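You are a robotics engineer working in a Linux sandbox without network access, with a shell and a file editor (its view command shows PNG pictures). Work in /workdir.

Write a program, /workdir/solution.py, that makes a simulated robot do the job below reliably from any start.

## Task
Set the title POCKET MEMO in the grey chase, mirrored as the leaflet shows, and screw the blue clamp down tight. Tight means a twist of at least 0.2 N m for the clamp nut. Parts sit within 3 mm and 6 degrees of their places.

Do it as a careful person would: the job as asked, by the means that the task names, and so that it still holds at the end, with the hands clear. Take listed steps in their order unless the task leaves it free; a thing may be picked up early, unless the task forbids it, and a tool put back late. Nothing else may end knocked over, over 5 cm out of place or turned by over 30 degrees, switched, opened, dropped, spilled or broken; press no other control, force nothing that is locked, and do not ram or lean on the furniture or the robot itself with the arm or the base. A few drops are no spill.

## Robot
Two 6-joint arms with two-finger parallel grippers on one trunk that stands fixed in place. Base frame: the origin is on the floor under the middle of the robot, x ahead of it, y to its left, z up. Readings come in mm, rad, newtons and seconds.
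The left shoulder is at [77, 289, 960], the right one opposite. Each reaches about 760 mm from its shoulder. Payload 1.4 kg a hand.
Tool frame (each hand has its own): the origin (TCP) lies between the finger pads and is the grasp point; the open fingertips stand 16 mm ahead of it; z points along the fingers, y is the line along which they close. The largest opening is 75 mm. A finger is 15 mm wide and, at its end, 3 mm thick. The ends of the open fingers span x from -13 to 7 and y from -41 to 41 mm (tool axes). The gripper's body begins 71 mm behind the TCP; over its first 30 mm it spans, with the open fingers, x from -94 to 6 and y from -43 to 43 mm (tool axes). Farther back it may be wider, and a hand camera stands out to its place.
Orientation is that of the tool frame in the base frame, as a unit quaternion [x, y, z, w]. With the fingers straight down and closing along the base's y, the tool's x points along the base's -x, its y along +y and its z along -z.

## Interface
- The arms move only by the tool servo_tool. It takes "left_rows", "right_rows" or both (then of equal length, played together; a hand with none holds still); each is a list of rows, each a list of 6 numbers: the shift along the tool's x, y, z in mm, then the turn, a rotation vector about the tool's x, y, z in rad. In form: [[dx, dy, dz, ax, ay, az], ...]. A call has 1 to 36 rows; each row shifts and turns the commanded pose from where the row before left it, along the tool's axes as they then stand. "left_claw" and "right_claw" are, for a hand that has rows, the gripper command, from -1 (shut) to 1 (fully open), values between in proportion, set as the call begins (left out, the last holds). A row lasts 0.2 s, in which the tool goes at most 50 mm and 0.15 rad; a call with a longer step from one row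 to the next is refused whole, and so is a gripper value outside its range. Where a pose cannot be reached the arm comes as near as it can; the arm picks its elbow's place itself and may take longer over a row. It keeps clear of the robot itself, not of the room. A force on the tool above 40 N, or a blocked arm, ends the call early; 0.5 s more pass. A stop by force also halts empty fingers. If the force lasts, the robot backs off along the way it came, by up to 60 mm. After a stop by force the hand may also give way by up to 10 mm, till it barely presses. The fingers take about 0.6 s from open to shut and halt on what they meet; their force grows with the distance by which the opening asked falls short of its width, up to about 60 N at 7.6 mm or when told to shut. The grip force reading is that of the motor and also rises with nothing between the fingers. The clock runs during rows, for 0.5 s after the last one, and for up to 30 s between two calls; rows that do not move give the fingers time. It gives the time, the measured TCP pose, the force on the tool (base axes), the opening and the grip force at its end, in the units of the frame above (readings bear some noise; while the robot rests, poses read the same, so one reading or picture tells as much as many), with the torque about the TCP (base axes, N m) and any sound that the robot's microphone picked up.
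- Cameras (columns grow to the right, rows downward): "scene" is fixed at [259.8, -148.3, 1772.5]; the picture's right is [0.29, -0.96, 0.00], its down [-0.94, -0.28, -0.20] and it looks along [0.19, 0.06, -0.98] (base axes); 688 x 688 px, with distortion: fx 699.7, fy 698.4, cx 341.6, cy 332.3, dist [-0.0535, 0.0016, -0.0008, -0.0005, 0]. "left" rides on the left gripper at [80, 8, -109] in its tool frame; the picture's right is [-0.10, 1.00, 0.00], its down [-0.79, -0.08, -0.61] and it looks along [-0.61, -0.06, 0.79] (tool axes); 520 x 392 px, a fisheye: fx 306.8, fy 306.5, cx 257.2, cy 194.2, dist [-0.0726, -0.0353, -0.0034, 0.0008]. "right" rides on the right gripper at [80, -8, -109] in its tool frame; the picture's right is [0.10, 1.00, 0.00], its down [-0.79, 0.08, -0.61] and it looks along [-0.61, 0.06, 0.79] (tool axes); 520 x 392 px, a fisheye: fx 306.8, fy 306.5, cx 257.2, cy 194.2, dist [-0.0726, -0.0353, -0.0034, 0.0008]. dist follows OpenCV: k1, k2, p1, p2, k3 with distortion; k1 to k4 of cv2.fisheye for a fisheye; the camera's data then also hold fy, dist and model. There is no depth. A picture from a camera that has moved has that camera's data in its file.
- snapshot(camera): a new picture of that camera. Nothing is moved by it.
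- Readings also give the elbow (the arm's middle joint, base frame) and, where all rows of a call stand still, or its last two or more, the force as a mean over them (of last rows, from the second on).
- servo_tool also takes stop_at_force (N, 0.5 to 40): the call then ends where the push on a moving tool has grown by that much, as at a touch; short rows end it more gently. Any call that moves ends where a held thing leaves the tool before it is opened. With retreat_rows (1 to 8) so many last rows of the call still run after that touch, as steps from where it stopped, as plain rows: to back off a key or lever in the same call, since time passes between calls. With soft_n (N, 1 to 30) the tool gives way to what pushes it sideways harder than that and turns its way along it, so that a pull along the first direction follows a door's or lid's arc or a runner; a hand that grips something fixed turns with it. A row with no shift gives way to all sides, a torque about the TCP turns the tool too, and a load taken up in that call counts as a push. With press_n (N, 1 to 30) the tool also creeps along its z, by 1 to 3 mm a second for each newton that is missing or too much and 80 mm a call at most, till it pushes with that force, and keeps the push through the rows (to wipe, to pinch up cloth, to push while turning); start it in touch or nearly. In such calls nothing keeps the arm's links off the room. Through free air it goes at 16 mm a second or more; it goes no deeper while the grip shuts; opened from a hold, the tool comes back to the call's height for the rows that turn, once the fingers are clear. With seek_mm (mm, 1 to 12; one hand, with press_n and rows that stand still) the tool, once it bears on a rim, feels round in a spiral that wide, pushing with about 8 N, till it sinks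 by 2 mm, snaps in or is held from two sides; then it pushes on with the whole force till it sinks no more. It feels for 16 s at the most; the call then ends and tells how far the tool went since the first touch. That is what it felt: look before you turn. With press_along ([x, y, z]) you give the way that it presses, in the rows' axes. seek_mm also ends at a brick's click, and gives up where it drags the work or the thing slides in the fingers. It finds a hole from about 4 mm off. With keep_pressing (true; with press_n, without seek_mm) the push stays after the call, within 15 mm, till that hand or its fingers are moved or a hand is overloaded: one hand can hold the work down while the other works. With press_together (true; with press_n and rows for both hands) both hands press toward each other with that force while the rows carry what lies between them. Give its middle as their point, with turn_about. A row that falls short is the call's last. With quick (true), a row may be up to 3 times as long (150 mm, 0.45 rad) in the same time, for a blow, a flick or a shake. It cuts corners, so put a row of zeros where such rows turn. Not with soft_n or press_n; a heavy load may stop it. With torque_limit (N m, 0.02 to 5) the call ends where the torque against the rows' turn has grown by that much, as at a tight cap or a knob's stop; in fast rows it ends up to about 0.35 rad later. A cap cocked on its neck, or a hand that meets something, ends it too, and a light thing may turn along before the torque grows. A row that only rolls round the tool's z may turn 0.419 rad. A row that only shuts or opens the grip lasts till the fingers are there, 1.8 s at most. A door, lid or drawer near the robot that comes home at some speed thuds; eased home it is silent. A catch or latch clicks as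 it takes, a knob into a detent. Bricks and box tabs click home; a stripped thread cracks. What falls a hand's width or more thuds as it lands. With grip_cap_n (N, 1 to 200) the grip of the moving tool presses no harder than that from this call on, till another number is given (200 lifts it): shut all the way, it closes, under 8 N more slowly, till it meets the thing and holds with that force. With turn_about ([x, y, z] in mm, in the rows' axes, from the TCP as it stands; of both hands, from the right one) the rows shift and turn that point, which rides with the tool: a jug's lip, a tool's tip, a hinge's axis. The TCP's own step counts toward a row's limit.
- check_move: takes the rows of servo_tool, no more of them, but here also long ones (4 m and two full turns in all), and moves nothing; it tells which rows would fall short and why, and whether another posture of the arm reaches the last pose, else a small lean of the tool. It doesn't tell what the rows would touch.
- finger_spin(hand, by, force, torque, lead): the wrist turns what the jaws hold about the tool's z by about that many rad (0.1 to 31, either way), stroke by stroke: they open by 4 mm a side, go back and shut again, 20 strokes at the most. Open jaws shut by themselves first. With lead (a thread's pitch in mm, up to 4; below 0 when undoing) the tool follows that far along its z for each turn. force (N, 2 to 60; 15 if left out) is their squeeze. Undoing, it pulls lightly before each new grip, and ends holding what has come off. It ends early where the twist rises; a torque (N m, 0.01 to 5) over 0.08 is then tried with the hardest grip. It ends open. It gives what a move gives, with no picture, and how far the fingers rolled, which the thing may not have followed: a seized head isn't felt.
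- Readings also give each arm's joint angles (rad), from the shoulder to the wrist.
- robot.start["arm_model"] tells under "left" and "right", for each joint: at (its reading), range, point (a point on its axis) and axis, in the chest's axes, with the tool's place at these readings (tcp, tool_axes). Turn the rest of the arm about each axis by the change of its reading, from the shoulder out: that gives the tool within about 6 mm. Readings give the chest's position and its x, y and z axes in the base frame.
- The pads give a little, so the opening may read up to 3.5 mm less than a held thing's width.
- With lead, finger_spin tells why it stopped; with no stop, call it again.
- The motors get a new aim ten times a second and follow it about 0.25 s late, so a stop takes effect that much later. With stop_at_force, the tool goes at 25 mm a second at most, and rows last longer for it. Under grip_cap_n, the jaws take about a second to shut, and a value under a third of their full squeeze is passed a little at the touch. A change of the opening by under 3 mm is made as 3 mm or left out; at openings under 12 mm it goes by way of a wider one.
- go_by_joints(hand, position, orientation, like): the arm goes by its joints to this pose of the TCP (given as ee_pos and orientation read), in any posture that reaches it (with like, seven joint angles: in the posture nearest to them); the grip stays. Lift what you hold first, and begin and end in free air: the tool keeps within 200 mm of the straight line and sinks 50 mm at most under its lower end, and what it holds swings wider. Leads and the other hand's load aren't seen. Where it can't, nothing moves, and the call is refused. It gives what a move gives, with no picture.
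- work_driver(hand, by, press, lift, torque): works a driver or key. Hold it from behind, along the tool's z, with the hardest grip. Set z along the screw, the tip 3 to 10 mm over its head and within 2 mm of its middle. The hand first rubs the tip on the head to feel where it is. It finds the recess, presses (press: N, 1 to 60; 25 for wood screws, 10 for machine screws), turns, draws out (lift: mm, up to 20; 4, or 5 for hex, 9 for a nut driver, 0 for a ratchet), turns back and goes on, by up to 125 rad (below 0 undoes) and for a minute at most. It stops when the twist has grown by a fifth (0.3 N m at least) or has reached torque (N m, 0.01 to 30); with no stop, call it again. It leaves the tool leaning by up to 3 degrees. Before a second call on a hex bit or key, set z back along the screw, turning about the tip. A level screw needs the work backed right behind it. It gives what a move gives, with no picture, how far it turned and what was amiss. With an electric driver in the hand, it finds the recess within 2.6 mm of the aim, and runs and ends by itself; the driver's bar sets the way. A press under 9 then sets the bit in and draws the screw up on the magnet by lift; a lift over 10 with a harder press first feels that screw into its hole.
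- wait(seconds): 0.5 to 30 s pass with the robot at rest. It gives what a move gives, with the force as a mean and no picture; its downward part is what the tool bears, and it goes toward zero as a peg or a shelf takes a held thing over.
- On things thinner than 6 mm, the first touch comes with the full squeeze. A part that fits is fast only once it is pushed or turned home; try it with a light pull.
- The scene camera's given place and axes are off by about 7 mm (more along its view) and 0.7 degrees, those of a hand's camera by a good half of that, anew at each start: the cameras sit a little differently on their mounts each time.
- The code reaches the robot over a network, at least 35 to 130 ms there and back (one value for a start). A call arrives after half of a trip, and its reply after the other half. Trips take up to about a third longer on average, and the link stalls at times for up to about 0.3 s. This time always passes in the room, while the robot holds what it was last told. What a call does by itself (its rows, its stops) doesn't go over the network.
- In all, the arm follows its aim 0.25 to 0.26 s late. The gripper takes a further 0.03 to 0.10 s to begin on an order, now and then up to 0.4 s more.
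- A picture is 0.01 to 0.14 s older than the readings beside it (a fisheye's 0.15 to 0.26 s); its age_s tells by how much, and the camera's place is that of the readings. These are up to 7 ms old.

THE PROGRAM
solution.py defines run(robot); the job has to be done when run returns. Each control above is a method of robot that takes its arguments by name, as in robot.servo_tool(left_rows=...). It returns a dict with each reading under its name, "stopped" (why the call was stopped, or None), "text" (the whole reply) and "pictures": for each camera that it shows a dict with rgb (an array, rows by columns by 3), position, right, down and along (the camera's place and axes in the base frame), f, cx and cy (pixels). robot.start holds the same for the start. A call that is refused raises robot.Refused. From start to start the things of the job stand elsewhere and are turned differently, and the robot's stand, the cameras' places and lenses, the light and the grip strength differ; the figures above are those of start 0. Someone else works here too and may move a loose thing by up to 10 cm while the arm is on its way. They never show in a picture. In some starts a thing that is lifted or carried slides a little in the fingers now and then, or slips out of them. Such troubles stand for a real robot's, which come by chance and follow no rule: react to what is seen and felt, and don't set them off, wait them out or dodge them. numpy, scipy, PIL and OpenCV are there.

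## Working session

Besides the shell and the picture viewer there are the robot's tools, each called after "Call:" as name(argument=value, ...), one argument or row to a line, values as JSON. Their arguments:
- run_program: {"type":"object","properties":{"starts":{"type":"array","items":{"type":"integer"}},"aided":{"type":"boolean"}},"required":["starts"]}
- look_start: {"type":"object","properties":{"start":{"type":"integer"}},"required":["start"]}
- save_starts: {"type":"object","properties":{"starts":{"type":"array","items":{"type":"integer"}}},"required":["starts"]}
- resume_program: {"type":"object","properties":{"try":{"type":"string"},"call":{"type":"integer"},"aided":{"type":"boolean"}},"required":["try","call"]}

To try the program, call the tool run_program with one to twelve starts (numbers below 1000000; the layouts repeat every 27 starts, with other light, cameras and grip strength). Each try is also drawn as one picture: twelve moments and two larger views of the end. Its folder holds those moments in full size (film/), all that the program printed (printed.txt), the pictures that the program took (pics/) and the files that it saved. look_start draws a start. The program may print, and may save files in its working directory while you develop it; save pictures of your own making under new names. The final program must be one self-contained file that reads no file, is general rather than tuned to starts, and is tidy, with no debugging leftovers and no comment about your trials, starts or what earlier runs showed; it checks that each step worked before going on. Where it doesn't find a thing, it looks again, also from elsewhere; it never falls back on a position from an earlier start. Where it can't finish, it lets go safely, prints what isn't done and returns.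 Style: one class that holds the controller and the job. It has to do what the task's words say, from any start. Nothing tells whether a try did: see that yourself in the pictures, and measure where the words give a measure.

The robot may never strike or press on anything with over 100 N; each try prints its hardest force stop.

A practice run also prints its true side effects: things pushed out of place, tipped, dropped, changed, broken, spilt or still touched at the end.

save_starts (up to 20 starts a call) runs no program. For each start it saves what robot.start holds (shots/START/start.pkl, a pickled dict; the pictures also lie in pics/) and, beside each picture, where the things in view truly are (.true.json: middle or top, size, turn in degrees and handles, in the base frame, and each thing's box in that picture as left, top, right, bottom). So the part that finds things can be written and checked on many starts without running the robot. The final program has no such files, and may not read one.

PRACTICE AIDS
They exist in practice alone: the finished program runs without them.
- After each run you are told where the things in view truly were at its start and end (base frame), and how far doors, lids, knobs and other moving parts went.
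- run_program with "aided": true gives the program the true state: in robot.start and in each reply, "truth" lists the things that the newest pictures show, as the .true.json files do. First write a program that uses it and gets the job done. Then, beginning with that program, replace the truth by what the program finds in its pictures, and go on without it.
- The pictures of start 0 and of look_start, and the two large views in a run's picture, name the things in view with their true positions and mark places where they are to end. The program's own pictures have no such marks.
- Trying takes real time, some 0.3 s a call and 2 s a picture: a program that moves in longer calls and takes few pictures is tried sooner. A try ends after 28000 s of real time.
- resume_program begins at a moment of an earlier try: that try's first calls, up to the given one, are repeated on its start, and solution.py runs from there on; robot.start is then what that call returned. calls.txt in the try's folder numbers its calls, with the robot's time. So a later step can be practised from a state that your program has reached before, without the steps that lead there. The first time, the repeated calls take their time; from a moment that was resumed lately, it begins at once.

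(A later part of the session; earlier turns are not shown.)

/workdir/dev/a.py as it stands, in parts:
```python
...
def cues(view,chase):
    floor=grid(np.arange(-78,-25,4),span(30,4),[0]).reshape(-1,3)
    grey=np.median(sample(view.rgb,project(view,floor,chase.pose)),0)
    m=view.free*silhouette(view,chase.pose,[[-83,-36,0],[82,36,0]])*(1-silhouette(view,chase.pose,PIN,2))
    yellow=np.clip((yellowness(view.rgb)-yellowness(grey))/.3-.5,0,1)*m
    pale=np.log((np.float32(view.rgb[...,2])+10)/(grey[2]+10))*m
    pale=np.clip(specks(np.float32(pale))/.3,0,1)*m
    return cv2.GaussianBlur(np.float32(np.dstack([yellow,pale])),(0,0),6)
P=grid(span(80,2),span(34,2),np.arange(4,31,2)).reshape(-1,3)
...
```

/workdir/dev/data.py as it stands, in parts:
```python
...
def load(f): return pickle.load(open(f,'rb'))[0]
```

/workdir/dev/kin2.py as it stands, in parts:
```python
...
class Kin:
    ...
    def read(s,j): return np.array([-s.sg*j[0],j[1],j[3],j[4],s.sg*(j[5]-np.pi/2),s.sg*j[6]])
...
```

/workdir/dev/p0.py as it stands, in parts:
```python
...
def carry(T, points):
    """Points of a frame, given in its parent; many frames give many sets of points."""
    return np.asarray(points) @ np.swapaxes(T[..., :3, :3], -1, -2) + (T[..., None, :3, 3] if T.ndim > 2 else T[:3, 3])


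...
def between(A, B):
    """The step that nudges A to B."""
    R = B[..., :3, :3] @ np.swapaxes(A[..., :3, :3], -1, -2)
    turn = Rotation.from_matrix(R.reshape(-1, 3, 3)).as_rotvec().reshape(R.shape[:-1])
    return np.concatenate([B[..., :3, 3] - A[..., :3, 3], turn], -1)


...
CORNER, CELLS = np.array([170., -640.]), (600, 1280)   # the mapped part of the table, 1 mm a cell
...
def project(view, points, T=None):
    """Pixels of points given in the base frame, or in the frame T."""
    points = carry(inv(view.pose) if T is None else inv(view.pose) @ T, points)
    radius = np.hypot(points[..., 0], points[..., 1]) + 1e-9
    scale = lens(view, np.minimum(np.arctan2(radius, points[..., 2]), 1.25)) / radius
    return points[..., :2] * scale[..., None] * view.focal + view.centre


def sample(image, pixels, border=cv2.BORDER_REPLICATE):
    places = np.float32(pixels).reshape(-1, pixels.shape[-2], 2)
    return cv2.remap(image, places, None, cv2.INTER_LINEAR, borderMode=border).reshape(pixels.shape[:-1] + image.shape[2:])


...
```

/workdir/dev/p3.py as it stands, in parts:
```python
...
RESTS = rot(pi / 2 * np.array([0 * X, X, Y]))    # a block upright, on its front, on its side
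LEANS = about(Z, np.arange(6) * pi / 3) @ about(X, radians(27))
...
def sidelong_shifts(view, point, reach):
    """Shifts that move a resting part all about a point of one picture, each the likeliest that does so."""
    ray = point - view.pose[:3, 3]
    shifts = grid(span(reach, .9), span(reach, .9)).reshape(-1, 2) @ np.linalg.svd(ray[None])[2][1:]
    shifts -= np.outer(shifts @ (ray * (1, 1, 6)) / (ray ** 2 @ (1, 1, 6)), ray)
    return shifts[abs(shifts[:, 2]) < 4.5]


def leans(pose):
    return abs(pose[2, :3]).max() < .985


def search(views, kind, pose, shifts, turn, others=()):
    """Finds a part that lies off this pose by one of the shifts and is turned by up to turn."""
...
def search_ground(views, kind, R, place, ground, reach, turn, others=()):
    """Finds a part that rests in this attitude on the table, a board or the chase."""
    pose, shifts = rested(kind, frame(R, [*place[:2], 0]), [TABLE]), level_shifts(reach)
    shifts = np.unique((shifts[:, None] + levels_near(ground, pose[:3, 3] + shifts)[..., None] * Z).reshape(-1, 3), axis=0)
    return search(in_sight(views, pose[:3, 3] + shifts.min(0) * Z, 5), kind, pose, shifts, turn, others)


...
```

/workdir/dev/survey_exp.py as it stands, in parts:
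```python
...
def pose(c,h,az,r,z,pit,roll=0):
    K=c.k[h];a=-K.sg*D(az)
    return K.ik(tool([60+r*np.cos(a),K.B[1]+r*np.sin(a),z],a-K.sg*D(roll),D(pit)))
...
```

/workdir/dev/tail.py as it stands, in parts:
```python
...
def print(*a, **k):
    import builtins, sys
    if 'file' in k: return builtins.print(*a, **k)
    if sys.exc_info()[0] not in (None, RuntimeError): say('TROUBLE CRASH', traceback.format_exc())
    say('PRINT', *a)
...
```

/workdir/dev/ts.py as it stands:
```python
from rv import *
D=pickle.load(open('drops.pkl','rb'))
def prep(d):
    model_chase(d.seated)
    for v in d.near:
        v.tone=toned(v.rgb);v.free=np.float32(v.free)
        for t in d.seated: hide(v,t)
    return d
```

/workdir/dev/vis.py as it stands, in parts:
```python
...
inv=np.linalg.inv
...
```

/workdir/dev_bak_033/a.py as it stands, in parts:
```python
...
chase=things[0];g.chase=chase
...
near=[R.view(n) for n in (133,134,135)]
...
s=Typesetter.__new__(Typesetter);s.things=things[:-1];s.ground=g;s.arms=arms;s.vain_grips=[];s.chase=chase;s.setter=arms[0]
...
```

```bash
cd /workdir/dev; cat > e.py <<'E'
exec(open('a.py').read().split('for i,d in enumerate(D)')[0])
import time
part_=int(sys.argv[1]);out=[]
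for i,d in enumerate(D):
    if len(d.truth)!=1 or i%2!=part_ or i in(2,3,17,18,45,46,51,53,63,64): continue
    prep(d);name,tp,tilt=d.truth[0]
    kind='nut' if 'nut' in name else 'spacer' if 'spacer' in name else 'block'
    CU=[cues(v,d.chase) for v in d.near]
    C=np.array([sample(c,project(v,P[:,None],d.chase.pose)[:,0].reshape(81,-1,2)).reshape(-1,2) for v,c in zip(d.near,CU)])
    S=((C.mean(0)+C.min(0))/2)[:,int(kind=='spacer')]
    w=np.maximum(S-.8*S.max(),0);p=w@P/w.sum();place=carry(d.chase.pose,p)
    g=Record(chase=d.chase,level=np.zeros(CELLS));known=[d.chase]+d.seated;t0=time.time();H=[]
    for mode,views in (('A',d.near),('B',d.near[:1])):
      for li,lean in enumerate([np.eye(3),*LEANS]):
        for R in RESTS[:2 if kind=='nut' else 3]:
            f=search_ground(views,kind,lean@R,place,g,7,pi/2,known)
            singles=[search([v],kind,f.pose,sidelong_shifts(v,f.pose[:3,3],2.5),0,known) for v in d.near]
            H.append((mode,li,inv(d.chase.pose)@f.pose,f.score,[(s.score,s.count,norm(between(s.pose,f.pose)[:3])) for s in singles]))
    out.append((i,kind,tp,tilt,p,H));print(i,'%.0f'%(time.time()-t0),end='; ',flush=True)
pickle.dump(out,open('h%d.pkl'%part_,'wb'))
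E
(OMP_NUM_THREADS=1 python3 e.py 0 & OMP_NUM_THREADS=1 python3 e.py 1; wait)
cat > e2.py <<'E'
from rv import *
O=sorted(pickle.load(open('h0.pkl','rb'))+pickle.load(open('h1.pkl','rb')),key=lambda o:o[0])
def sc(h,pen):
    return sum(s*c for s,c,_ in h[4])/(sum(c for _,c,_ in h[4])+20)-pen*leans(h[2])
for modes in ('A','B','AB'):
  for pen in (0,.03,.06,.1):
    bad=[]
    for i,kind,tp,tilt,p,H in O:
        h=max([h for h in H if h[0] in modes],key=lambda h:sc(h,pen));t=np.degrees(np.arccos(abs(h[2][2,2])));tt=min(tilt,180-tilt)
        if norm(h[2][:3,3]-tp)>5 or abs(t-tt)>15: bad.append('%d%s t%d>%d e%.0f'%(i,kind[0],tt,t,norm(h[2][:3,3]-tp)))
    print(modes,pen,len(bad),'/',len(O),bad)
print([(i,(p-tp).round().astype(int).tolist()) for i,kind,tp,tilt,p,H in O])
E
python3 e2.py
```

```text
0 2; 1 2; 5 2; 6 2; 7 2; 8 2; 9 2; 10 2; 11 1; 14 2; 13 2; 16 2; 15 2; 34 2; 19 2; 36 2; 33 1; 38 2; 35 1; 37 2; 40 2; 44 1; 39 2; 50 2; 41 2; 52 1; 43 1; 54 2; 49 2; 58 1; 57 2; 60 2; 59 2; 62 2; 61 2; 66 2; 65 2; 68 2; 67 2; 70 2; 69 2; 71 2; 73 3; A 0 13 / 43 ['0s t0>25 e6', '9s t0>82 e4', '10b t54>26 e2', '15b t51>25 e9', '16s t37>27 e10', '19s t0>19 e5', '34b t57>73 e3', '35n t0>23 e4', '40s t0>20 e5', '50b t90>71 e2', '59s t0>23 e5', '62b t61>21 e6', '70s t0>24 e5']
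A 0.03 12 / 43 ['0s t0>25 e6', '9s t0>82 e4', '10b t54>26 e2', '15b t51>25 e9', '16s t37>27 e10', '19s t0>19 e5', '34b t57>73 e3', '35n t0>23 e4', '40s t0>20 e5', '50b t90>71 e2', '62b t61>21 e6', '70s t0>24 e5']
A 0.06 9 / 43 ['9s t0>82 e4', '10b t54>26 e2', '15b t51>25 e9', '16s t37>27 e10', '34b t57>89 e7', '35n t0>23 e4', '50b t90>71 e2', '62b t61>21 e6', '70s t0>24 e5']
A 0.1 7 / 43 ['10b t54>26 e2', '15b t51>89 e6', '16s t37>89 e4', '34b t57>89 e7', '35n t0>23 e4', '50b t90>71 e2', '62b t61>21 e6']
B 0 20 / 43 ['0s t0>24 e6', '1b t50>62 e6', '6s t90>25 e6', '9s t0>81 e5', '10b t54>68 e11', '15b t51>66 e2', '16s t37>63 e10', '33s t90>85 e5', '35n t0>22 e6', '36s t90>71 e7', '37b t90>27 e8', '40s t0>25 e6', '50b t90>70 e4', '52n t49>64 e5', '57b t90>67 e8', '59s t0>67 e6', '65s t90>69 e4', '70s t0>23 e5', '71b t90>69 e4', '73s t90>29 e9']
B 0.03 16 / 43 ['0s t0>24 e6', '1b t50>62 e6', '10b t54>68 e11', '15b t51>66 e2', '16s t37>63 e10', '33s t90>85 e5', '35n t0>22 e6', '37b t90>27 e8', '40s t0>25 e6', '50b t90>70 e4', '52n t49>64 e5', '57b t90>67 e8', '65s t90>69 e4', '70s t0>23 e5', '71b t90>69 e4', '73s t90>29 e9']
B 0.06 14 / 43 ['0s t0>24 e6', '1b t50>62 e6', '10b t54>68 e11', '15b t51>66 e2', '16s t37>63 e10', '35n t0>22 e6', '37b t90>27 e8', '40s t0>25 e6', '50b t90>70 e4', '52n t49>64 e5', '65s t90>69 e4', '70s t0>23 e5', '71b t90>69 e4', '73s t90>29 e9']
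B 0.1 13 / 43 ['0s t0>24 e6', '1b t50>62 e6', '10b t54>68 e11', '15b t51>89 e7', '16s t37>0 e3', '35n t0>22 e6', '37b t90>27 e8', '40s t0>25 e6', '50b t90>70 e4', '52n t49>64 e5', '61b t51>89 e7', '65s t90>69 e4', '73s t90>29 e9']
AB 0 14 / 43 ['0s t0>25 e6', '1b t50>62 e6', '6s t90>25 e6', '9s t0>82 e4', '10b t54>68 e11', '15b t51>25 e9', '16s t37>63 e10', '19s t0>19 e5', '35n t0>23 e4', '40s t0>25 e6', '50b t90>71 e2', '59s t0>23 e5', '62b t61>21 e6', '70s t0>24 e5']
AB 0.03 12 / 43 ['0s t0>25 e6', '1b t50>62 e6', '9s t0>82 e4', '10b t54>68 e11', '15b t51>25 e9', '16s t37>63 e10', '19s t0>19 e5', '35n t0>23 e4', '40s t0>25 e6', '50b t90>71 e2', '62b t61>21 e6', '70s t0>24 e5']
AB 0.06 10 / 43 ['1b t50>62 e6', '9s t0>82 e4', '10b t54>68 e11', '15b t51>25 e9', '16s t37>63 e10', '35n t0>23 e4', '40s t0>25 e6', '50b t90>71 e2', '62b t61>21 e6', '70s t0>24 e5']
AB 0.1 8 / 43 ['1b t50>62 e6', '10b t54>68 e11', '15b t51>89 e6', '16s t37>89 e4', '35n t0>23 e4', '50b t90>71 e2', '61b t51>89 e7', '62b t61>21 e6']
[(0, [-3, -2, 1]), (1, [0, 8, -3]), (5, [0, 5, -3]), (6, [-2, 0, 8]), (7, [3, -1, -2]), (8, [0, -1, 6]), (9, [-1, -1, 9]), (10, [4, 1, 2]), (11, [2, -1, 6]), (13, [-1, 0, -15]), (14, [2, 2, 1]), (15, [1, -1, 0]), (16, [-4, 0, 1]), (19, [-3, 1, 3]), (33, [-2, 0, 8]), (34, [4, 2, -1]), (35, [2, 0, 6]), (36, [-2, 0, 8]), (37, [-1, 1, 6]), (38, [1, 1, 6]), (39, [-1, 1, 4]), (40, [-3, 0, 8]), (41, [1, -2, 1]), (43, [0, -1, 1]), (44, [0, -1, 3]), (49, [-1, 1, 6]), (50, [1, 1, 5]), (52, [0, 2, 2]), (54, [-2, -1, 8]), (57, [8, 5, 1]), (58, [0, -1, -1]), (59, [-3, 0, 8]), (60, [4, -4, -1]), (61, [3, -1, 2]), (62, [2, 0, 4]), (65, [-1, 0, 6]), (66, [2, -1, -4]), (67, [-1, -1, 5]), (68, [-1, -1, 5]), (69, [8, -2, 5]), (70, [-3, 0, 8]), (71, [1, -2, 2]), (73, [-2, -1, 5])]
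```

```bash
cd /workdir/dev; ls -la; wc -l p*.py; cat build.sh
```

```text
total 1237556
drwxr-xr-x  4 agent agent      4096 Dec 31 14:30 .
drwxr-xr-x 10 agent agent      4096 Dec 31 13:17 ..
drwxr-xr-x  2 agent agent      4096 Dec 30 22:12 __pycache__
-rw-r--r--  1 agent agent      1309 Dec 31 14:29 a.py
-rw-r--r--  1 agent agent      4287 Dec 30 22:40 ard.py
-rw-r--r--  1 agent agent      4475 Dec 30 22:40 ard2.py
-rw-r--r--  1 agent agent       673 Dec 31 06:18 b.py
-rw-r--r--  1 agent agent     41168 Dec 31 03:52 bound.pkl
-rwxr-xr-x  1 agent agent       328 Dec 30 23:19 build.sh
-rw-r--r--  1 agent agent      2487 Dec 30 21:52 cal.py
-rw-r--r--  1 agent agent 272422544 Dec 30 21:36 chasefit.pkl
-rwxr-xr-x  1 agent agent       375 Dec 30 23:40 d
-rw-r--r--  1 agent agent       473 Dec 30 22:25 data.py
-rw-r--r--  1 agent agent 203700204 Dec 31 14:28 drops.pkl
-rw-r--r--  1 agent agent      1317 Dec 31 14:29 e.py
-rw-r--r--  1 agent agent       685 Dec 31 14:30 e2.py
-rw-r--r--  1 agent agent       488 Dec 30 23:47 ed.py
-rw-r--r--  1 agent agent       733 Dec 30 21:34 err.py
-rw-r--r--  1 agent agent      5715 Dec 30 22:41 est.py
-rw-r--r--  1 agent agent      2413 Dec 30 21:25 ex.py
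-rw-r--r--  1 agent agent   4488184 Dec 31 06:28 faces.pkl
-rw-r--r--  1 agent agent 293770413 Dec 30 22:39 fing.pkl
-rw-r--r--  1 agent agent      2704 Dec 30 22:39 fing.py
-rw-r--r--  1 agent agent      4256 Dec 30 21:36 fitchase.py
-rw-r--r--  1 agent agent      2873 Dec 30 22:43 geo.py
-rw-r--r--  1 agent agent    253708 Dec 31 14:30 h0.pkl
-rw-r--r--  1 agent agent    285664 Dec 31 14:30 h1.pkl
-rw-r--r--  1 agent agent      1850 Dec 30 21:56 hyst.py
-rw-r--r--  1 agent agent      1531 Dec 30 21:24 kin.py
-rw-r--r--  1 agent agent      4852 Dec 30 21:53 kin2.py
-rw-r--r--  1 agent agent     79483 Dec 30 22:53 layouts.pkl
drwxr-xr-x  2 agent agent      4096 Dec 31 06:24 maps
-rw-r--r--  1 agent agent      1809 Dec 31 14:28 mkdrops.py
-rw-r--r--  1 agent agent      1147 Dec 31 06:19 mkmaps.py
-rw-r--r--  1 agent agent      1226 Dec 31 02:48 mkres.py
-rw-r--r--  1 agent agent      1608 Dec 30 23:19 off.py
-rw-r--r--  1 agent agent     14521 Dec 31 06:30 p0.py
-rw-r--r--  1 agent agent     12974 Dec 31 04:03 p1.py
-rw-r--r--  1 agent agent      7596 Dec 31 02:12 p2.py
-rw-r--r--  1 agent agent     18677 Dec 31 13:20 p3.py
-rw-r--r--  1 agent agent     16277 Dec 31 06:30 p4.py
-rw-r--r--  1 agent agent     43012 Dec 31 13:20 p5.py
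-rw-r--r--  1 agent agent 350354226 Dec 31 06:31 plans.pkl
-rw-r--r--  1 agent agent       286 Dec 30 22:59 prep.py
-rw-r--r--  1 agent agent      3167 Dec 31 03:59 rv.py
-rw-r--r--  1 agent agent    320744 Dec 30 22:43 shapes.pkl
-rw-r--r--  1 agent agent      1232 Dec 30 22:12 survey_exp.py
-rw-r--r--  1 agent agent      1485 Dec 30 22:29 t1.py
-rw-r--r--  1 agent agent 141130075 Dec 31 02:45 t120.pkl
-rw-r--r--  1 agent agent      5967 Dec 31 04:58 tail.py
-rw-r--r--  1 agent agent      1251 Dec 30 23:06 tfind.py
-rw-r--r--  1 agent agent      2748 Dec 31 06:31 tplan.py
-rw-r--r--  1 agent agent       219 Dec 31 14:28 ts.py
-rw-r--r--  1 agent agent      1020 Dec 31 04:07 ts.txt
-rw-r--r--  1 agent agent      1365 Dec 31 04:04 tsurvey.py
-rw-r--r--  1 agent agent      3963 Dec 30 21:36 vis.py
-rw-r--r--  1 agent agent      3959 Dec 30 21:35 vis_log.py
-rw-r--r--  1 agent agent        73 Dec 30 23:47 x1.py
-rw-r--r--  1 agent agent       265 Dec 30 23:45 x2.py
-rw-r--r--  1 agent agent      1153 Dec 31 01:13 x3.py
-rw-r--r--  1 agent agent      2535 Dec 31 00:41 x4.py
-rw-r--r--  1 agent agent     47857 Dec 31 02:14 x5.py
-rw-r--r--  1 agent agent      3527 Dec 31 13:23 x6.py
   314 p0.py
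   242 p1.py
   143 p2.py
   347 p3.py
   282 p4.py
   823 p5.py
     5 prep.py
  2156 total
#!/bin/bash
# build.sh [extra.py] : development build; build.sh final : the clean program
cd /workdir/dev
if [ "$1" = final ]; then cat p0.py p1.py p2.py p3.py p4.py p5.py > ../solution.py; else cat p0.py p1.py p2.py p3.py p4.py p5.py tail.py $1 > ../solution.py; fi
python3 -m py_compile ../solution.py && wc -l ../solution.py
```

```bash
cd /workdir/dev; cat p5.py | head -520
```

```text
# ---------------------------------------------------------------- the controller and the job

WEIGHT = dict(chase=13.5, clamp=.8, nut=.4, spacer=.2)    # N; a letter weighs as the nut does
HOLES = dict(clamp=np.array([HOLE[0], 0, CLAMP[1, 0, 2]]), nut=-Z * NUT_HEIGHT / 2)
MOUTH = -9.            # where a block's leading face comes down: beside the outer rail, short of the middle one
OPEN_FLOOR = -42.      # where the fingers get at a part that lies in the chase
RAKING = 3.            # N
THREAD = 6.            # how far the nut has to run down
LIGHT_GRIP, TIGHT = 10, .36    # N, N m; the torque allows for the friction that is read with it
OUTER_LOOKS = ((-8, 570, 860, 25, 0), (-8, 520, 860, 15, 0), (-8, 450, 860, 5, 0), (-8, 380, 880, -5, 0),
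               (-8, 270, 880, -10, 0), (0, 400, 860, 0, -85))    # swing, reach, height, pitch and roll
INNER_LOOKS = ((40, 270, 880, -10, 0), (38, 380, 880, -5, 0), (35, 450, 860, 5, 0), (32, 520, 860, 15, 0),
               (27, 570, 860, 25, 0), (20, 480, 850, 0, 85))
ATTEMPTS = 30
PARK, DRAWN_IN = (-25, 300, 900, 0, 0), (0, 330, 900, 0, 0)


def posture(hand, swing, out, height, pitch, roll):
    """The joints for a tool this far out, with swing and roll counted inward, in degrees."""
    swing, roll = -SIDE[hand] * radians([swing, roll])
    place = SHOULDER[hand] + about(Z, swing) @ (out, 0, 0)
    return inverse(hand, frame(tool_axes(swing + roll, radians(pitch)), [*place[:2], height]))


def eased(count):
    return (1 - np.cos(pi * np.arange(1, count + 1) / count)) / 2


def ramped(rows):
    """Shares of a way that takes so many rows at full speed, with a start and an end at less."""
    count = int(rows) + 3
    speeds = np.minimum(np.minimum(np.arange(1, count + 1), np.arange(count, 0, -1)), 3)
    return np.cumsum(speeds) / speeds.sum()


def paced(hand, waypoints, pace):
    """Joints for each row of a smooth move through the waypoints, at up to pace mm a row."""
    fine = np.vstack([np.linspace(a, b, 20, endpoint=False) for a, b in zip(waypoints, waypoints[1:])] + [waypoints[-1]])
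    steps = between(forward(hand, fine[:-1]), forward(hand, fine[1:]))
    rows = np.r_[0, np.cumsum(np.maximum(norm(steps[:, :3], axis=1) / pace, norm(steps[:, 3:], axis=1) / .0031 / pace))]
    return np.stack([np.interp(ramped(rows[-1]) * rows[-1], rows, joint) for joint in fine.T], 1)


def sits(thing, seat):
    """Whether a part is in this seat; the nut may still be high on its thread."""
    misses = between(seat, thing.pose @ twins(thing))
    height = THREAD + 2 if thing.kind == 'nut' else 2.5
    return ((norm(misses[:, :2], axis=1) < 3) & (abs(misses[:, 2]) < height) & (norm(misses[:, 3:], axis=1) < .15)).any()


def require(condition, trouble):
    if not condition:
        raise RuntimeError(trouble)


class Typesetter:
    """Drives the two soft arms by what their cameras see, and does the job with them."""

    def __init__(self, robot):
        self.robot = robot
        self.arms = [Record(hand=hand, errors=0 * ERRORS, learnt=0 * ERRORS, doubt=ERRORS, green=None, q=None,
                            play=0 * PLAY, leads=np.outer([-1, 1], FRICTION + PLAY), load=0., held=None) for hand in SIDE]
        self.things, self.phantoms, self.vain_grips, self.surveys = [], [], [], 0
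        self.chase = self.ground = self.setter = self.last_held = None
        self.stud = STUD
        model_chase([])
        self.note(robot.start)
        for arm in self.arms:
            arm.command, arm.parked = arm.q, False
            arm.mount = arm.given = inv(forward(arm.hand, arm.q)) @ self.camera_pose(robot.start['pictures'][arm.hand])

    # ------------------------------------------------------------ moving

    def note(self, reply):
        for arm in self.arms:
            R = Rotation.from_quat(reply[arm.hand + '_orientation']).as_matrix()
            q = inverse(arm.hand, frame(R, reply[arm.hand + '_ee_pos']))
            if arm.q is not None:
                arm.play = np.clip(arm.play + q - arm.q, -PLAY, PLAY)
            arm.q, arm.opening = q, reply[arm.hand + '_grip_width']

    def call(self, name, **arguments):
        reply = getattr(self.robot, name)(**arguments)
        self.note(reply)
        return reply

    def tool(self, arm):
        return true_tool(arm.hand, arm.q - arm.play, arm.errors)

    def anchor(self, arm):
        """Gives the arm its command outright, as the sum of many rows drifts."""
        pose = forward(arm.hand, arm.command)
        with suppress(self.robot.Refused):
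            self.call('go_by_joints', hand=arm.hand, position=pose[:3, 3].tolist(),
                      orientation=Rotation.from_matrix(pose[:3, :3]).as_quat().tolist())

    def resync(self):
        """Makes the commanded poses known again after a stop, by sending the arms to where they are."""
        for arm in sorted(self.arms, key=lambda arm: arm.load):
            arm.load *= arm.opening > 3
            arm.command = np.clip(arm.q + self.sag(arm, arm.q) * arm.load, LOWEST, HIGHEST)
            self.anchor(arm)

    def sag(self, arm, q):
        """How far each newton in the hand pulls the joints off their command."""
        return jacobian(arm.hand, q)[2] / STIFFNESS

    def commands(self, arm, path, loads=None):
        """The commands that draw the joints along the path against their friction and the load."""
        path = np.vstack([arm.q - arm.play, path])
        loads = np.r_[arm.load, np.full(len(path) - 1, arm.load) if loads is None else loads]
        sags = [self.sag(arm, q) * load if load else 0 for q, load in zip(path, loads)]
        lead, commands = np.clip((arm.command - path[0] - sags[0]) / drag(path[0]), *arm.leads), []
        for i, q in enumerate(path):
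            ahead = path[i:] - path[max(i - 1, 0)]
            way = ahead[(abs(ahead) > 1.2e-3).argmax(0), range(6)]
            lead = np.where(abs(way) > 1.2e-3, np.where(way > 0, arm.leads[1], arm.leads[0]), lead)
            commands.append(q + lead * drag(q) + sags[i])
        arm.load = loads[-1]
        return np.clip(commands + LAG * np.diff(path, axis=0, append=path[-1:]), LOWEST, HIGHEST)

    def play(self, plans, opening=None, **manner):
        """Runs the arms' commands together, a row each; a row that is too long is split."""
        count = max(len(commands) for _, commands in plans)
        table = np.stack([np.vstack([arm.command, commands] + [commands[-1]] * (count - len(commands)))
                          for arm, commands in plans], 1)
        while True:
            poses = np.stack([forward(arm.hand, table[:, i]) for i, (arm, _) in enumerate(plans)], 1)
            rows = between(np.eye(4), inv(poses[:-1]) @ poses[1:])
            long = np.flatnonzero(((norm(rows[..., :3], axis=2) > 49) | (norm(rows[..., 3:], axis=2) > .148)).any(1))
            if not len(long):
                break
            table = np.insert(table, long + 1, (table[long] + table[long + 1]) / 2, 0)
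        for start in range(0, len(rows), 36):
            orders = {arm.hand + '_rows': rows[start:start + 36, i].tolist() for i, (arm, _) in enumerate(plans)}
            if opening is not None:
                orders.update({arm.hand + '_claw': min(opening / 37.5 - 1, 1) for arm, _ in plans})
            reply = self.call('servo_tool', **orders, **manner)
            for i, (arm, _) in enumerate(plans):
                arm.command = table[min(start + 36, len(rows)), i]
            astray = any(abs(arm.command - arm.q).max() > .3 + arm.load / 40 for arm, _ in plans)
            if reply['stopped'] or astray or 'out of reach' in reply['text']:
                self.resync()
                require('torque_limit' in manner and reply['stopped'], reply['stopped'] or 'an arm has not followed its way')
                break
        return reply

    def set_fingers(self, arm, opening, force=200):
        self.play([(arm, [arm.command] * (1 if force == 200 else 4))], opening, grip_cap_n=force)

    def glide(self, arm, *goals, pace=9., early=1, free=True):
        """Moves the tool in straight lines, or with all but the height made good early."""
        before, poses = arm.q, []
        for start, goal in zip((self.tool(arm),) + goals, goals):
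            step = between(start, goal)
            shares = eased(int(max(norm(step[:3]) / pace, norm(step[3:]) / .07)) + 2)[:, None]
            poses += list(nudged(start, (1 - (1 - shares) ** [early, early, 1, early, early, early]) * step))
        path = solve(arm, np.array(poses))
        require(leeway(path[-1]) > min(leeway(before), 0) - .03, 'a place is out of reach')
        self.play([(arm, self.commands(arm, np.vstack([path, path[-1]])))])
        if free and arm.load < 1:
            self.learn_leads(arm, arm.q - before, path[-1] - path[len(path) // 2])

    def learn_leads(self, arm, moved, late):
        """Notes how far the joints that have slid through free air trail their commands."""
        trail = (arm.command - arm.q + arm.play - self.sag(arm, arm.q) * arm.load) / drag(arm.q) * np.sign(moved)
        for joint in np.flatnonzero((abs(moved) > FRICTION) & (moved * late > 0)):
            cell = int(moved[joint] > 0), joint
            lead = np.clip(trail[joint], .2 * FRICTION[joint], 1.7 * FRICTION[joint]) * np.sign(moved[joint])
            arm.leads[cell] += .4 * (lead - arm.leads[cell])

    def press(self, arm, point, force):
        """Pushes for a moment at a point of what the arm holds, without turning it."""
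        wrench = np.r_[force, np.cross(point - self.tool(arm)[:3, 3], force)]
        give = wrench @ jacobian(arm.hand, arm.q) / STIFFNESS
        self.play([(arm, arm.command + np.outer([.25, .5, .75, 1, 1, 1, .5, 0], give))])

    def lift(self, arm, height, **manner):
        self.glide(arm, shifted(self.tool(arm), height * Z), **manner)

    def weigh(self, arm, load):
        """Takes a load up or lets it down, staying in place."""
        loads = np.linspace(arm.load, load, int(abs(load - arm.load) / 2.5) + 2)[1:]
        self.play([(arm, self.commands(arm, np.tile(arm.q - arm.play, (len(loads), 1)), loads))])

    def route(self, arm, goal):
        """Waypoints to the goal's joints, drawn in and up as far as the things between require."""
        ends = np.array([arm.q - arm.play, goal])
        drawn = np.where([1, 0, 0, 0, 0, 1], ends, posture(arm.hand, *DRAWN_IN))
        if self.ground is None:
            return ends
        heights, points = self.heights(arm.held), hand_points(arm.opening + 10, 0)
        if arm.held:
            points = np.vstack([points, carry(arm.carried, SHAPES[arm.held.kind].points)])
        for share in (0, .2, .4, .7, 1):
            waypoints = np.vstack([ends[0], ends + share * (drawn - ends), ends[1]])
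            path = paced(arm.hand, waypoints, 10)
            poses = true_tool(arm.hand, path, arm.errors)
            away = np.minimum(*(norm(between(poses[end], poses) * (1, 1, 1, 90, 90, 90), axis=1) for end in (0, -1)))
            rooms = room(heights, shifted(poses, -np.minimum(away / 3, 12)[:, None] * Z), points)
            if (rooms >= np.clip(away / 8 - 1, 0, 3.5)).all() and clearance(path).min() > min(clearance(ends).min(), 20) - 5:
                break
        return waypoints

    def swing(self, goals, opening=None):
        """Sends arms to new joints at speed."""
        self.play([(arm, self.commands(arm, paced(arm.hand, self.route(arm, q), 40))) for arm, q in goals], opening)
        for arm, _ in goals:
            arm.parked = False

    def park(self, arms):
        arms = [arm for arm in arms if not arm.parked]
        if arms:
            self.swing([(arm, posture(arm.hand, *PARK)) for arm in arms])
        for arm in arms:
            arm.parked = True

    def travel(self, arm, goal, opening=None):
        self.park([other for other in self.arms if other is not arm])
        q = solve(arm, goal)
        require(leeway(q) > -.03, 'a place is out of reach')
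        self.swing([(arm, q)], opening)
        self.anchor(arm)

    # ------------------------------------------------------------ seeing

    @staticmethod
    def camera_pose(picture):
        axes = np.array([picture['right'], picture['down'], picture['along']]).T
        return frame(Rotation.from_matrix(axes).as_matrix(), picture['position'])

    def rest(self):
        """Waits until the arms stand still, as a picture is older than the readings."""
        for _ in range(5):
            before = [self.tool(arm) for arm in self.arms]
            self.call('wait', seconds=.5)
            if max(norm(between(pose, self.tool(arm))[:3]) for pose, arm in zip(before, self.arms)) < 1:
                break

    def snap(self, arm):
        picture = self.robot.snapshot(camera=arm.hand)['pictures'][arm.hand]
        view = Record(arm=arm, rgb=picture['rgb'], tone=toned(picture['rgb']), field=None, ground=None, slack=0 * SLACK,
                      focal=np.array([picture['f'], picture['fy']]), centre=np.array([picture['cx'], picture['cy']]),
                      dist=picture['dist'], q=inverse(arm.hand, self.camera_pose(picture) @ inv(arm.given)) - arm.play)
        self.develop(view)
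        return view

    @staticmethod
    def develop(view):
        aim(view)
        view.tool = view.pose @ inv(view.arm.mount)
        view.free = free_pixels(view, view.tool, view.arm.opening, 3)

    def look(self, arm):
        self.rest()
        view = self.snap(arm)
        view.ground = self.ground
        return view

    def heights(self, *without):
        return relief(self.ground, [thing for thing in self.things if all(thing is not other for other in without)])

    def survey(self):
        """Looks over the whole table with both hands, each time from other places, and finds all anew."""
        views, change = [], np.array([5, -22, 0, 0, 8]) * (0, 1, .5, 1.5)[self.surveys % 4]
        self.surveys += 1
        self.park(self.arms if self.ground else [])
        near = self.inspect() if self.last_held and self.setter else []
        for looks in zip(OUTER_LOOKS + INNER_LOOKS, INNER_LOOKS + OUTER_LOOKS):
            self.swing([(arm, posture(arm.hand, *(look + change))) for arm, look in zip(self.arms, looks)], 75)
            self.rest()
            views += [self.snap(arm) for arm in self.arms]
        for arm in self.arms:
            own = [view for view in views if view.arm is arm]
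            if arm.mount is arm.given:
                mount = fit_mount(own, arm.given)
                require(mount is not None, "the fingers can't be made out")
                arm.mount = mount
            for view in own:
                self.develop(view)
            arm.green = table_hue(own)
        letters = calibrate(views, TABLE + np.array([0, BOARD] + [FLOOR] * bool(self.seated())))
        if self.ground is None:
            require(len(letters) > 3, 'too few letters are in sight')
            for arm in self.arms:
                arm.learnt, arm.doubt = arm.errors.copy(), ERRORS / 30
        self.find_all(views, near)

    def inspect(self):
        """Near views of the chase, in which a part that has got lost there would show."""
        views = []
        for along, roll in ((-35, 0), (-15, .8), (-15, -.8)):
            tool = levelled(self.chase.pose) @ frame(tool_axes(pi + roll), (along, 0, 70))
            if leeway(solve(self.setter, tool)) > .03:
                self.travel(self.setter, tool, 75)
                views.append(self.look(self.setter))
        self.park(self.arms)
        return views

    def find_all(self, views, near):
        hues, odd, seen = overview(views)
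        seated, known = self.seated(), [thing for thing in self.things[1:] if thing.known and thing.seat is None]
        boards, chase = find_boards(views, hues), find_chase(views, hues, 14 if seated else 0)
        if self.chase:
            again = search(in_sight(views, self.chase.pose[:3, 3], 4), 'chase', self.chase.pose, level_shifts(8, (-1.5, 0)), radians(4))
            chase = chase if chase and chase.score > again.score + .1 else again
        require(chase and chase.score > (.18 if self.chase else .25), 'the chase is not in sight')
        self.chase = part(chase)
        self.things = [self.chase] + seated
        self.move_seated()
        self.ground = chart(hues, seen, boards, self.things)
        if not any(thing.kind == 'clamp' for thing in seated):
            clamp = find_clamp(views, hues, self.ground, [thing.pose[:2, 3] for thing in known if thing.kind == 'clamp'])
            self.things += [part(clamp)] if clamp and clamp.score > .25 else []
            self.ground = chart(hues, seen, boards, self.things)
        for view in views:
            view.ground = self.ground
        fits = find_pieces(views, odd, self.ground, self.things)
        for thing in (thing for thing in known if thing.kind != 'clamp'):
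            fit = search(in_sight(views, thing.pose[:3, 3], 5), thing.kind, thing.pose, level_shifts(4), 0, self.things)
            fits.append(Record(kind=fit.kind, pose=fit.pose, nick=thing.nick, score=2 * fit.score))
        if near and self.last_held.kind not in HANDLES:
            for view in near:
                fit = search([view], 'chase', self.chase.pose, sidelong_shifts(view, self.chase.pose[:3, 3], 6), radians(2))
                view.pose = self.chase.pose @ inv(fit.pose) @ view.pose
                for thing in self.things[1:]:
                    hide(view, thing)
            fits += find_strays(near, self.last_held.kind, self.ground, self.things)
        self.things = take_stock(fits, self.things, self.phantoms)
        self.ground = chart(hues, seen, boards, self.things)

    def seated(self):
        return [thing for thing in self.things if thing.seat is not None]

    def move_seated(self):
        for thing in self.seated():
            thing.pose = self.chase.pose @ thing.seat

    def note_seat(self, thing):
        pose = inv(self.chase.pose) @ thing.pose
        thing.seat = frame(p=pose[:3, 3])
        if thing.kind == 'clamp':
            self.stud = np.r_[carry(pose, HOLE)[:2], STUD[2]]
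        model_chase(self.seated())

    def track(self, view, thing, reach=7, turn=radians(10), least=.36):
        """Finds a part again in a near view, about where it should be."""
        guess, others = thing.pose, around([other for other in self.things if other is not thing and other.seat is None], thing.pose)
        if not leans(guess) and thing.seat is None:
            levels = np.zeros(1) if thing is self.chase else levels_near(self.ground, guess[:3, 3])
            settled = rested(thing.kind, levelled(guess), TABLE + levels)
            guess = settled if abs(settled[2, 3] - guess[2, 3]) < 5 else guess
        fit = search([view], thing.kind, guess, sidelong_shifts(view, guess[:3, 3], reach), turn * (thing.kind != 'nut'), others)
        found = fit.score * min(fit.count / 42, 1) ** .5 > (.27 if thing is self.chase else least)
        if thing.kind in GLYPHS and facing(view, fit.pose, Z * TYPE_HEIGHT / 2, Z) > 1.1:
            scores = read_face([view], fit.pose)[0]
            own = scores[list(GLYPHS).index(thing.kind), 0]
            if scores.max() > max(own + .1, .8):
                named = name_block([view], fit, others)
                thing.kind, thing.pose, thing.known = named.kind, named.pose, True
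                require(False, f'a block turns out to be {thing.kind}')
            found |= own > .7
        thing.known = found
        self.phantoms += [] if found else [(thing.kind, thing.pose)]
        require(found, f'the {thing.kind} is not where it was')
        thing.pose = fit.pose
        if thing is self.chase:
            self.move_seated()
        return fit

    def check_grip(self, view):
        """Sees how the part sits between the fingers."""
        arm, thing, axes = view.arm, view.arm.held, view.tool[:3, :3]
        require(abs(arm.opening - arm.width + 1.3) < 3, f'the {thing.kind} has slipped out of the fingers')
        spread = np.kron(np.eye(2), axes) @ np.diag([1, .4, 1.5, *radians([.5, 2, .5])])
        guess = view.tool @ arm.carried
        shifts = grid(span(4, 1), span(1, 1), span(7, 1)).reshape(-1, 3)
        turns = span(radians(24), radians(4))
        support, count = sweep([view], thing.kind, guess, turns, shifts @ axes.T, axis=axes[:, 1])
        merit = support / (count + 10) - .002 * (shifts ** 2 @ (2, 1, .5)) - .5 * turns[:, None] ** 2
        turn, shift = np.unravel_index(merit.argmax(), merit.shape)
        fit = refine([view], thing.kind, nudged(guess, np.r_[axes @ shifts[shift], turns[turn] * axes[:, 1]]), spread)
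        if fit.score > .35:
            arm.carried = inv(view.tool) @ fit.pose
        thing.pose = view.tool @ arm.carried
        return fit

    # ------------------------------------------------------------ taking and putting

    def take(self, grip, thing):
        """Comes down on a part, correcting by sight, and shuts the fingers on it."""
        arm, planned, seen = grip.arm, thing.pose, thing.pose
        self.vain_grips.append(grip.tool)
        self.travel(arm, shifted(grip.tool, HOVER * Z), grip.opening)
        down, tolerance = False, np.array([3, 4.5, 2.2] if thing.kind == 'clamp' else [2, 3, 2.2])
        for attempt in range(7):
            view = self.look(arm)
            thing.pose = seen
            if not down or edges_in_view(view, thing.kind, seen, around(self.things, seen))[0].sum() > 25:
                self.track(view, thing, *((6, radians(10), .28) if attempt else (10,)))
            seen, change = seen if down else thing.pose, between(planned, thing.pose) * (1, 1, 1, 0, 0, 1)
            goal = nudged(planned, change) @ inv(planned) @ grip.tool
            miss = between(view.tool, goal)
            if down and (abs(miss[:3] @ goal[:3, :3]) < tolerance).all() and abs(miss[5]) < .06:
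                break
            if down:
                tolerance += (.5, .5, .2)
                self.lift(arm, 28 + miss[2])
            down = down or attempt > 1 or (norm(miss[:2]) < 6 and abs(miss[5]) < .15)
            self.glide(arm, goal if down else shifted(goal, HOVER * Z), early=3)
        else:
            require(False, f"the hand doesn't get to the {thing.kind}")
        arm.carried = inv(view.tool) @ goal @ grip.carried
        arm.carried[1, 3] = grip.carried[1, 3]
        arm.carried[:3, :3] = grip.carried[:3, :3]
        self.last_held, thing.known = thing, False
        self.set_fingers(arm, 0)
        require(abs(arm.opening - grip.width + 1.3) < (5.5 if thing.kind == 'block' else 3.3),
                f'the fingers have missed the {thing.kind}')
        arm.held, arm.grip, arm.width = thing, grip, arm.opening + 1.3
        self.vain_grips.pop()

    def holds(self, thing, heights):
        """Both arms' grips on a part, the best first."""
        holds = [grip for arm in self.arms for grip in grips(arm, thing, heights, self.vain_grips)]
        return sorted(holds, key=lambda grip: grip.cost)

    def pick(self, grip, thing):
        self.take(grip, thing)
        grip.arm.load = WEIGHT.get(thing.kind, WEIGHT['nut'])
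        self.lift(grip.arm, HOVER)
        self.check_grip(self.look(grip.arm))

    def release(self, arm, gap=11):
        """Opens the fingers a little and draws the hand up."""
        self.weigh(arm, 0)
        arm.held.pose, arm.held = self.tool(arm) @ arm.carried, None
        self.set_fingers(arm, arm.width + gap)
        self.lift(arm, HOVER)

    def put(self, arm, tool):
        """Sets what the arm holds down on the table."""
        thing = arm.held
        self.travel(arm, shifted(tool, HOVER * Z))
        self.check_grip(self.look(arm))
        for depth in (1, 3):
            self.glide(arm, shifted(tool, (TABLE - depth - extent(thing.kind, tool @ arm.carried)[0]) * Z), free=False)
            if extent(thing.kind, self.tool(arm) @ arm.carried)[0] < TABLE + 2:
                break
        self.leave(arm, 9, radians(20))

    def leave(self, arm, reach, turn):
        """Lets go of what stands on the table, and sees where it has come to rest."""
        thing = arm.held
        self.release(arm)
        thing.pose = rested(thing.kind, levelled(thing.pose), [TABLE])
        self.track(self.look(arm), thing, reach, turn)

    def spots(self, thing, heights, keep_out=False):
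        near = SHOULDER[self.setter.hand][:2] + (280, -100 * SIDE[self.setter.hand])
        return free_spots(thing.kind, self.ground, heights, covered([self.chase], 12) | keep_out, near)

    def plan_staging(self, thing, keep_out):
        """The best grip on a part with the place to put it; None if no hand gets at it."""
        heights, best = self.heights(thing), None
        spots = self.spots(thing, heights, keep_out)
        for grip in self.holds(thing, heights):
            if best and grip.cost > best.total - 1.5:
                break
            place = set_down(grip, thing, spots, heights, self.setter, self.vain_grips)
            if place and (not best or grip.cost + place.cost < best.total):
                best = Record(thing=thing, grip=grip, place=place, total=grip.cost + place.cost, keep_out=keep_out)
        return best

    def stage(self, thing, keep_out=False):
        """Brings a part nearer to standing upright, in the open, and turned as the setter needs it, or makes room for that."""
        plan = self.plan_staging(thing, keep_out)
        for other in around(self.things[1:], thing.pose, 180):
            movable = other.seat is None and other.kind not in ('R', 'F', 'block')
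            if not plan and movable and self.holds(thing, self.heights(thing, other)):
                plan = self.plan_staging(other, keep_out | covered([thing, other], 50))
        if not plan and over(self.chase, thing.pose[:3, 3]):
            self.rake(thing)
        self.phantoms += [] if plan else [(thing.kind, thing.pose)]
        require(plan, f'no hand gets at the {thing.kind}')
        self.pick(plan.grip, plan.thing)
        self.put_aside(plan.grip.arm, plan.place.tool, plan.keep_out)

    def rake(self, thing):
        """Draws a part out from between the chase's rails, with the shut fingertips pressed on its top."""
        arm, axes = self.setter, levelled(self.chase.pose)[:3, :3] @ tool_axes(pi)
        self.travel(arm, frame(axes, thing.pose[:3, 3] + 60 * Z), 40)
        self.track(self.look(arm), thing, 8, least=.28)
        self.set_fingers(arm, 0)
        top = frame(axes, [*thing.pose[:2, 3] - 2 * axes[:2, 0], extent(thing.kind, thing.pose)[1] + FINGER[0, 2]])
        self.glide(arm, top, pace=6, early=3, free=False)
        self.weigh(arm, -RAKING)
        way = max(carry(inv(self.chase.pose), thing.pose[:3, 3])[0] - OPEN_FLOOR, 15)
        self.glide(arm, shifted(top, -way * axes[:, 0]), pace=3, free=False)
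        self.weigh(arm, 0)
        self.lift(arm, HOVER)
        self.last_held, thing.known = thing, False

    def put_aside(self, arm, fallback, keep_out=False):
        heights, arm.grip.carried = self.heights(arm.held), arm.carried
        place = set_down(arm.grip, arm.held, self.spots(arm.held, heights, keep_out), heights, self.setter, self.vain_grips)
        self.put(arm, place.tool if place else fallback)

    # ------------------------------------------------------------ the chase

    def site_chase(self):
        """Brings the chase to where one arm reaches all of it well."""
        for _ in range(12):
            self.setter = min(self.arms, key=lambda arm: awkwardness(arm, self.chase.pose))
            if awkwardness(self.setter, self.chase.pose) < 2.5 + self.surveys / 2 + 8 * bool(self.seated()):
                return
            heights, pieces = self.heights(self.chase), [thing for thing in self.things[1:] if thing.seat is None]
            holds = self.holds(self.chase, heights)
```

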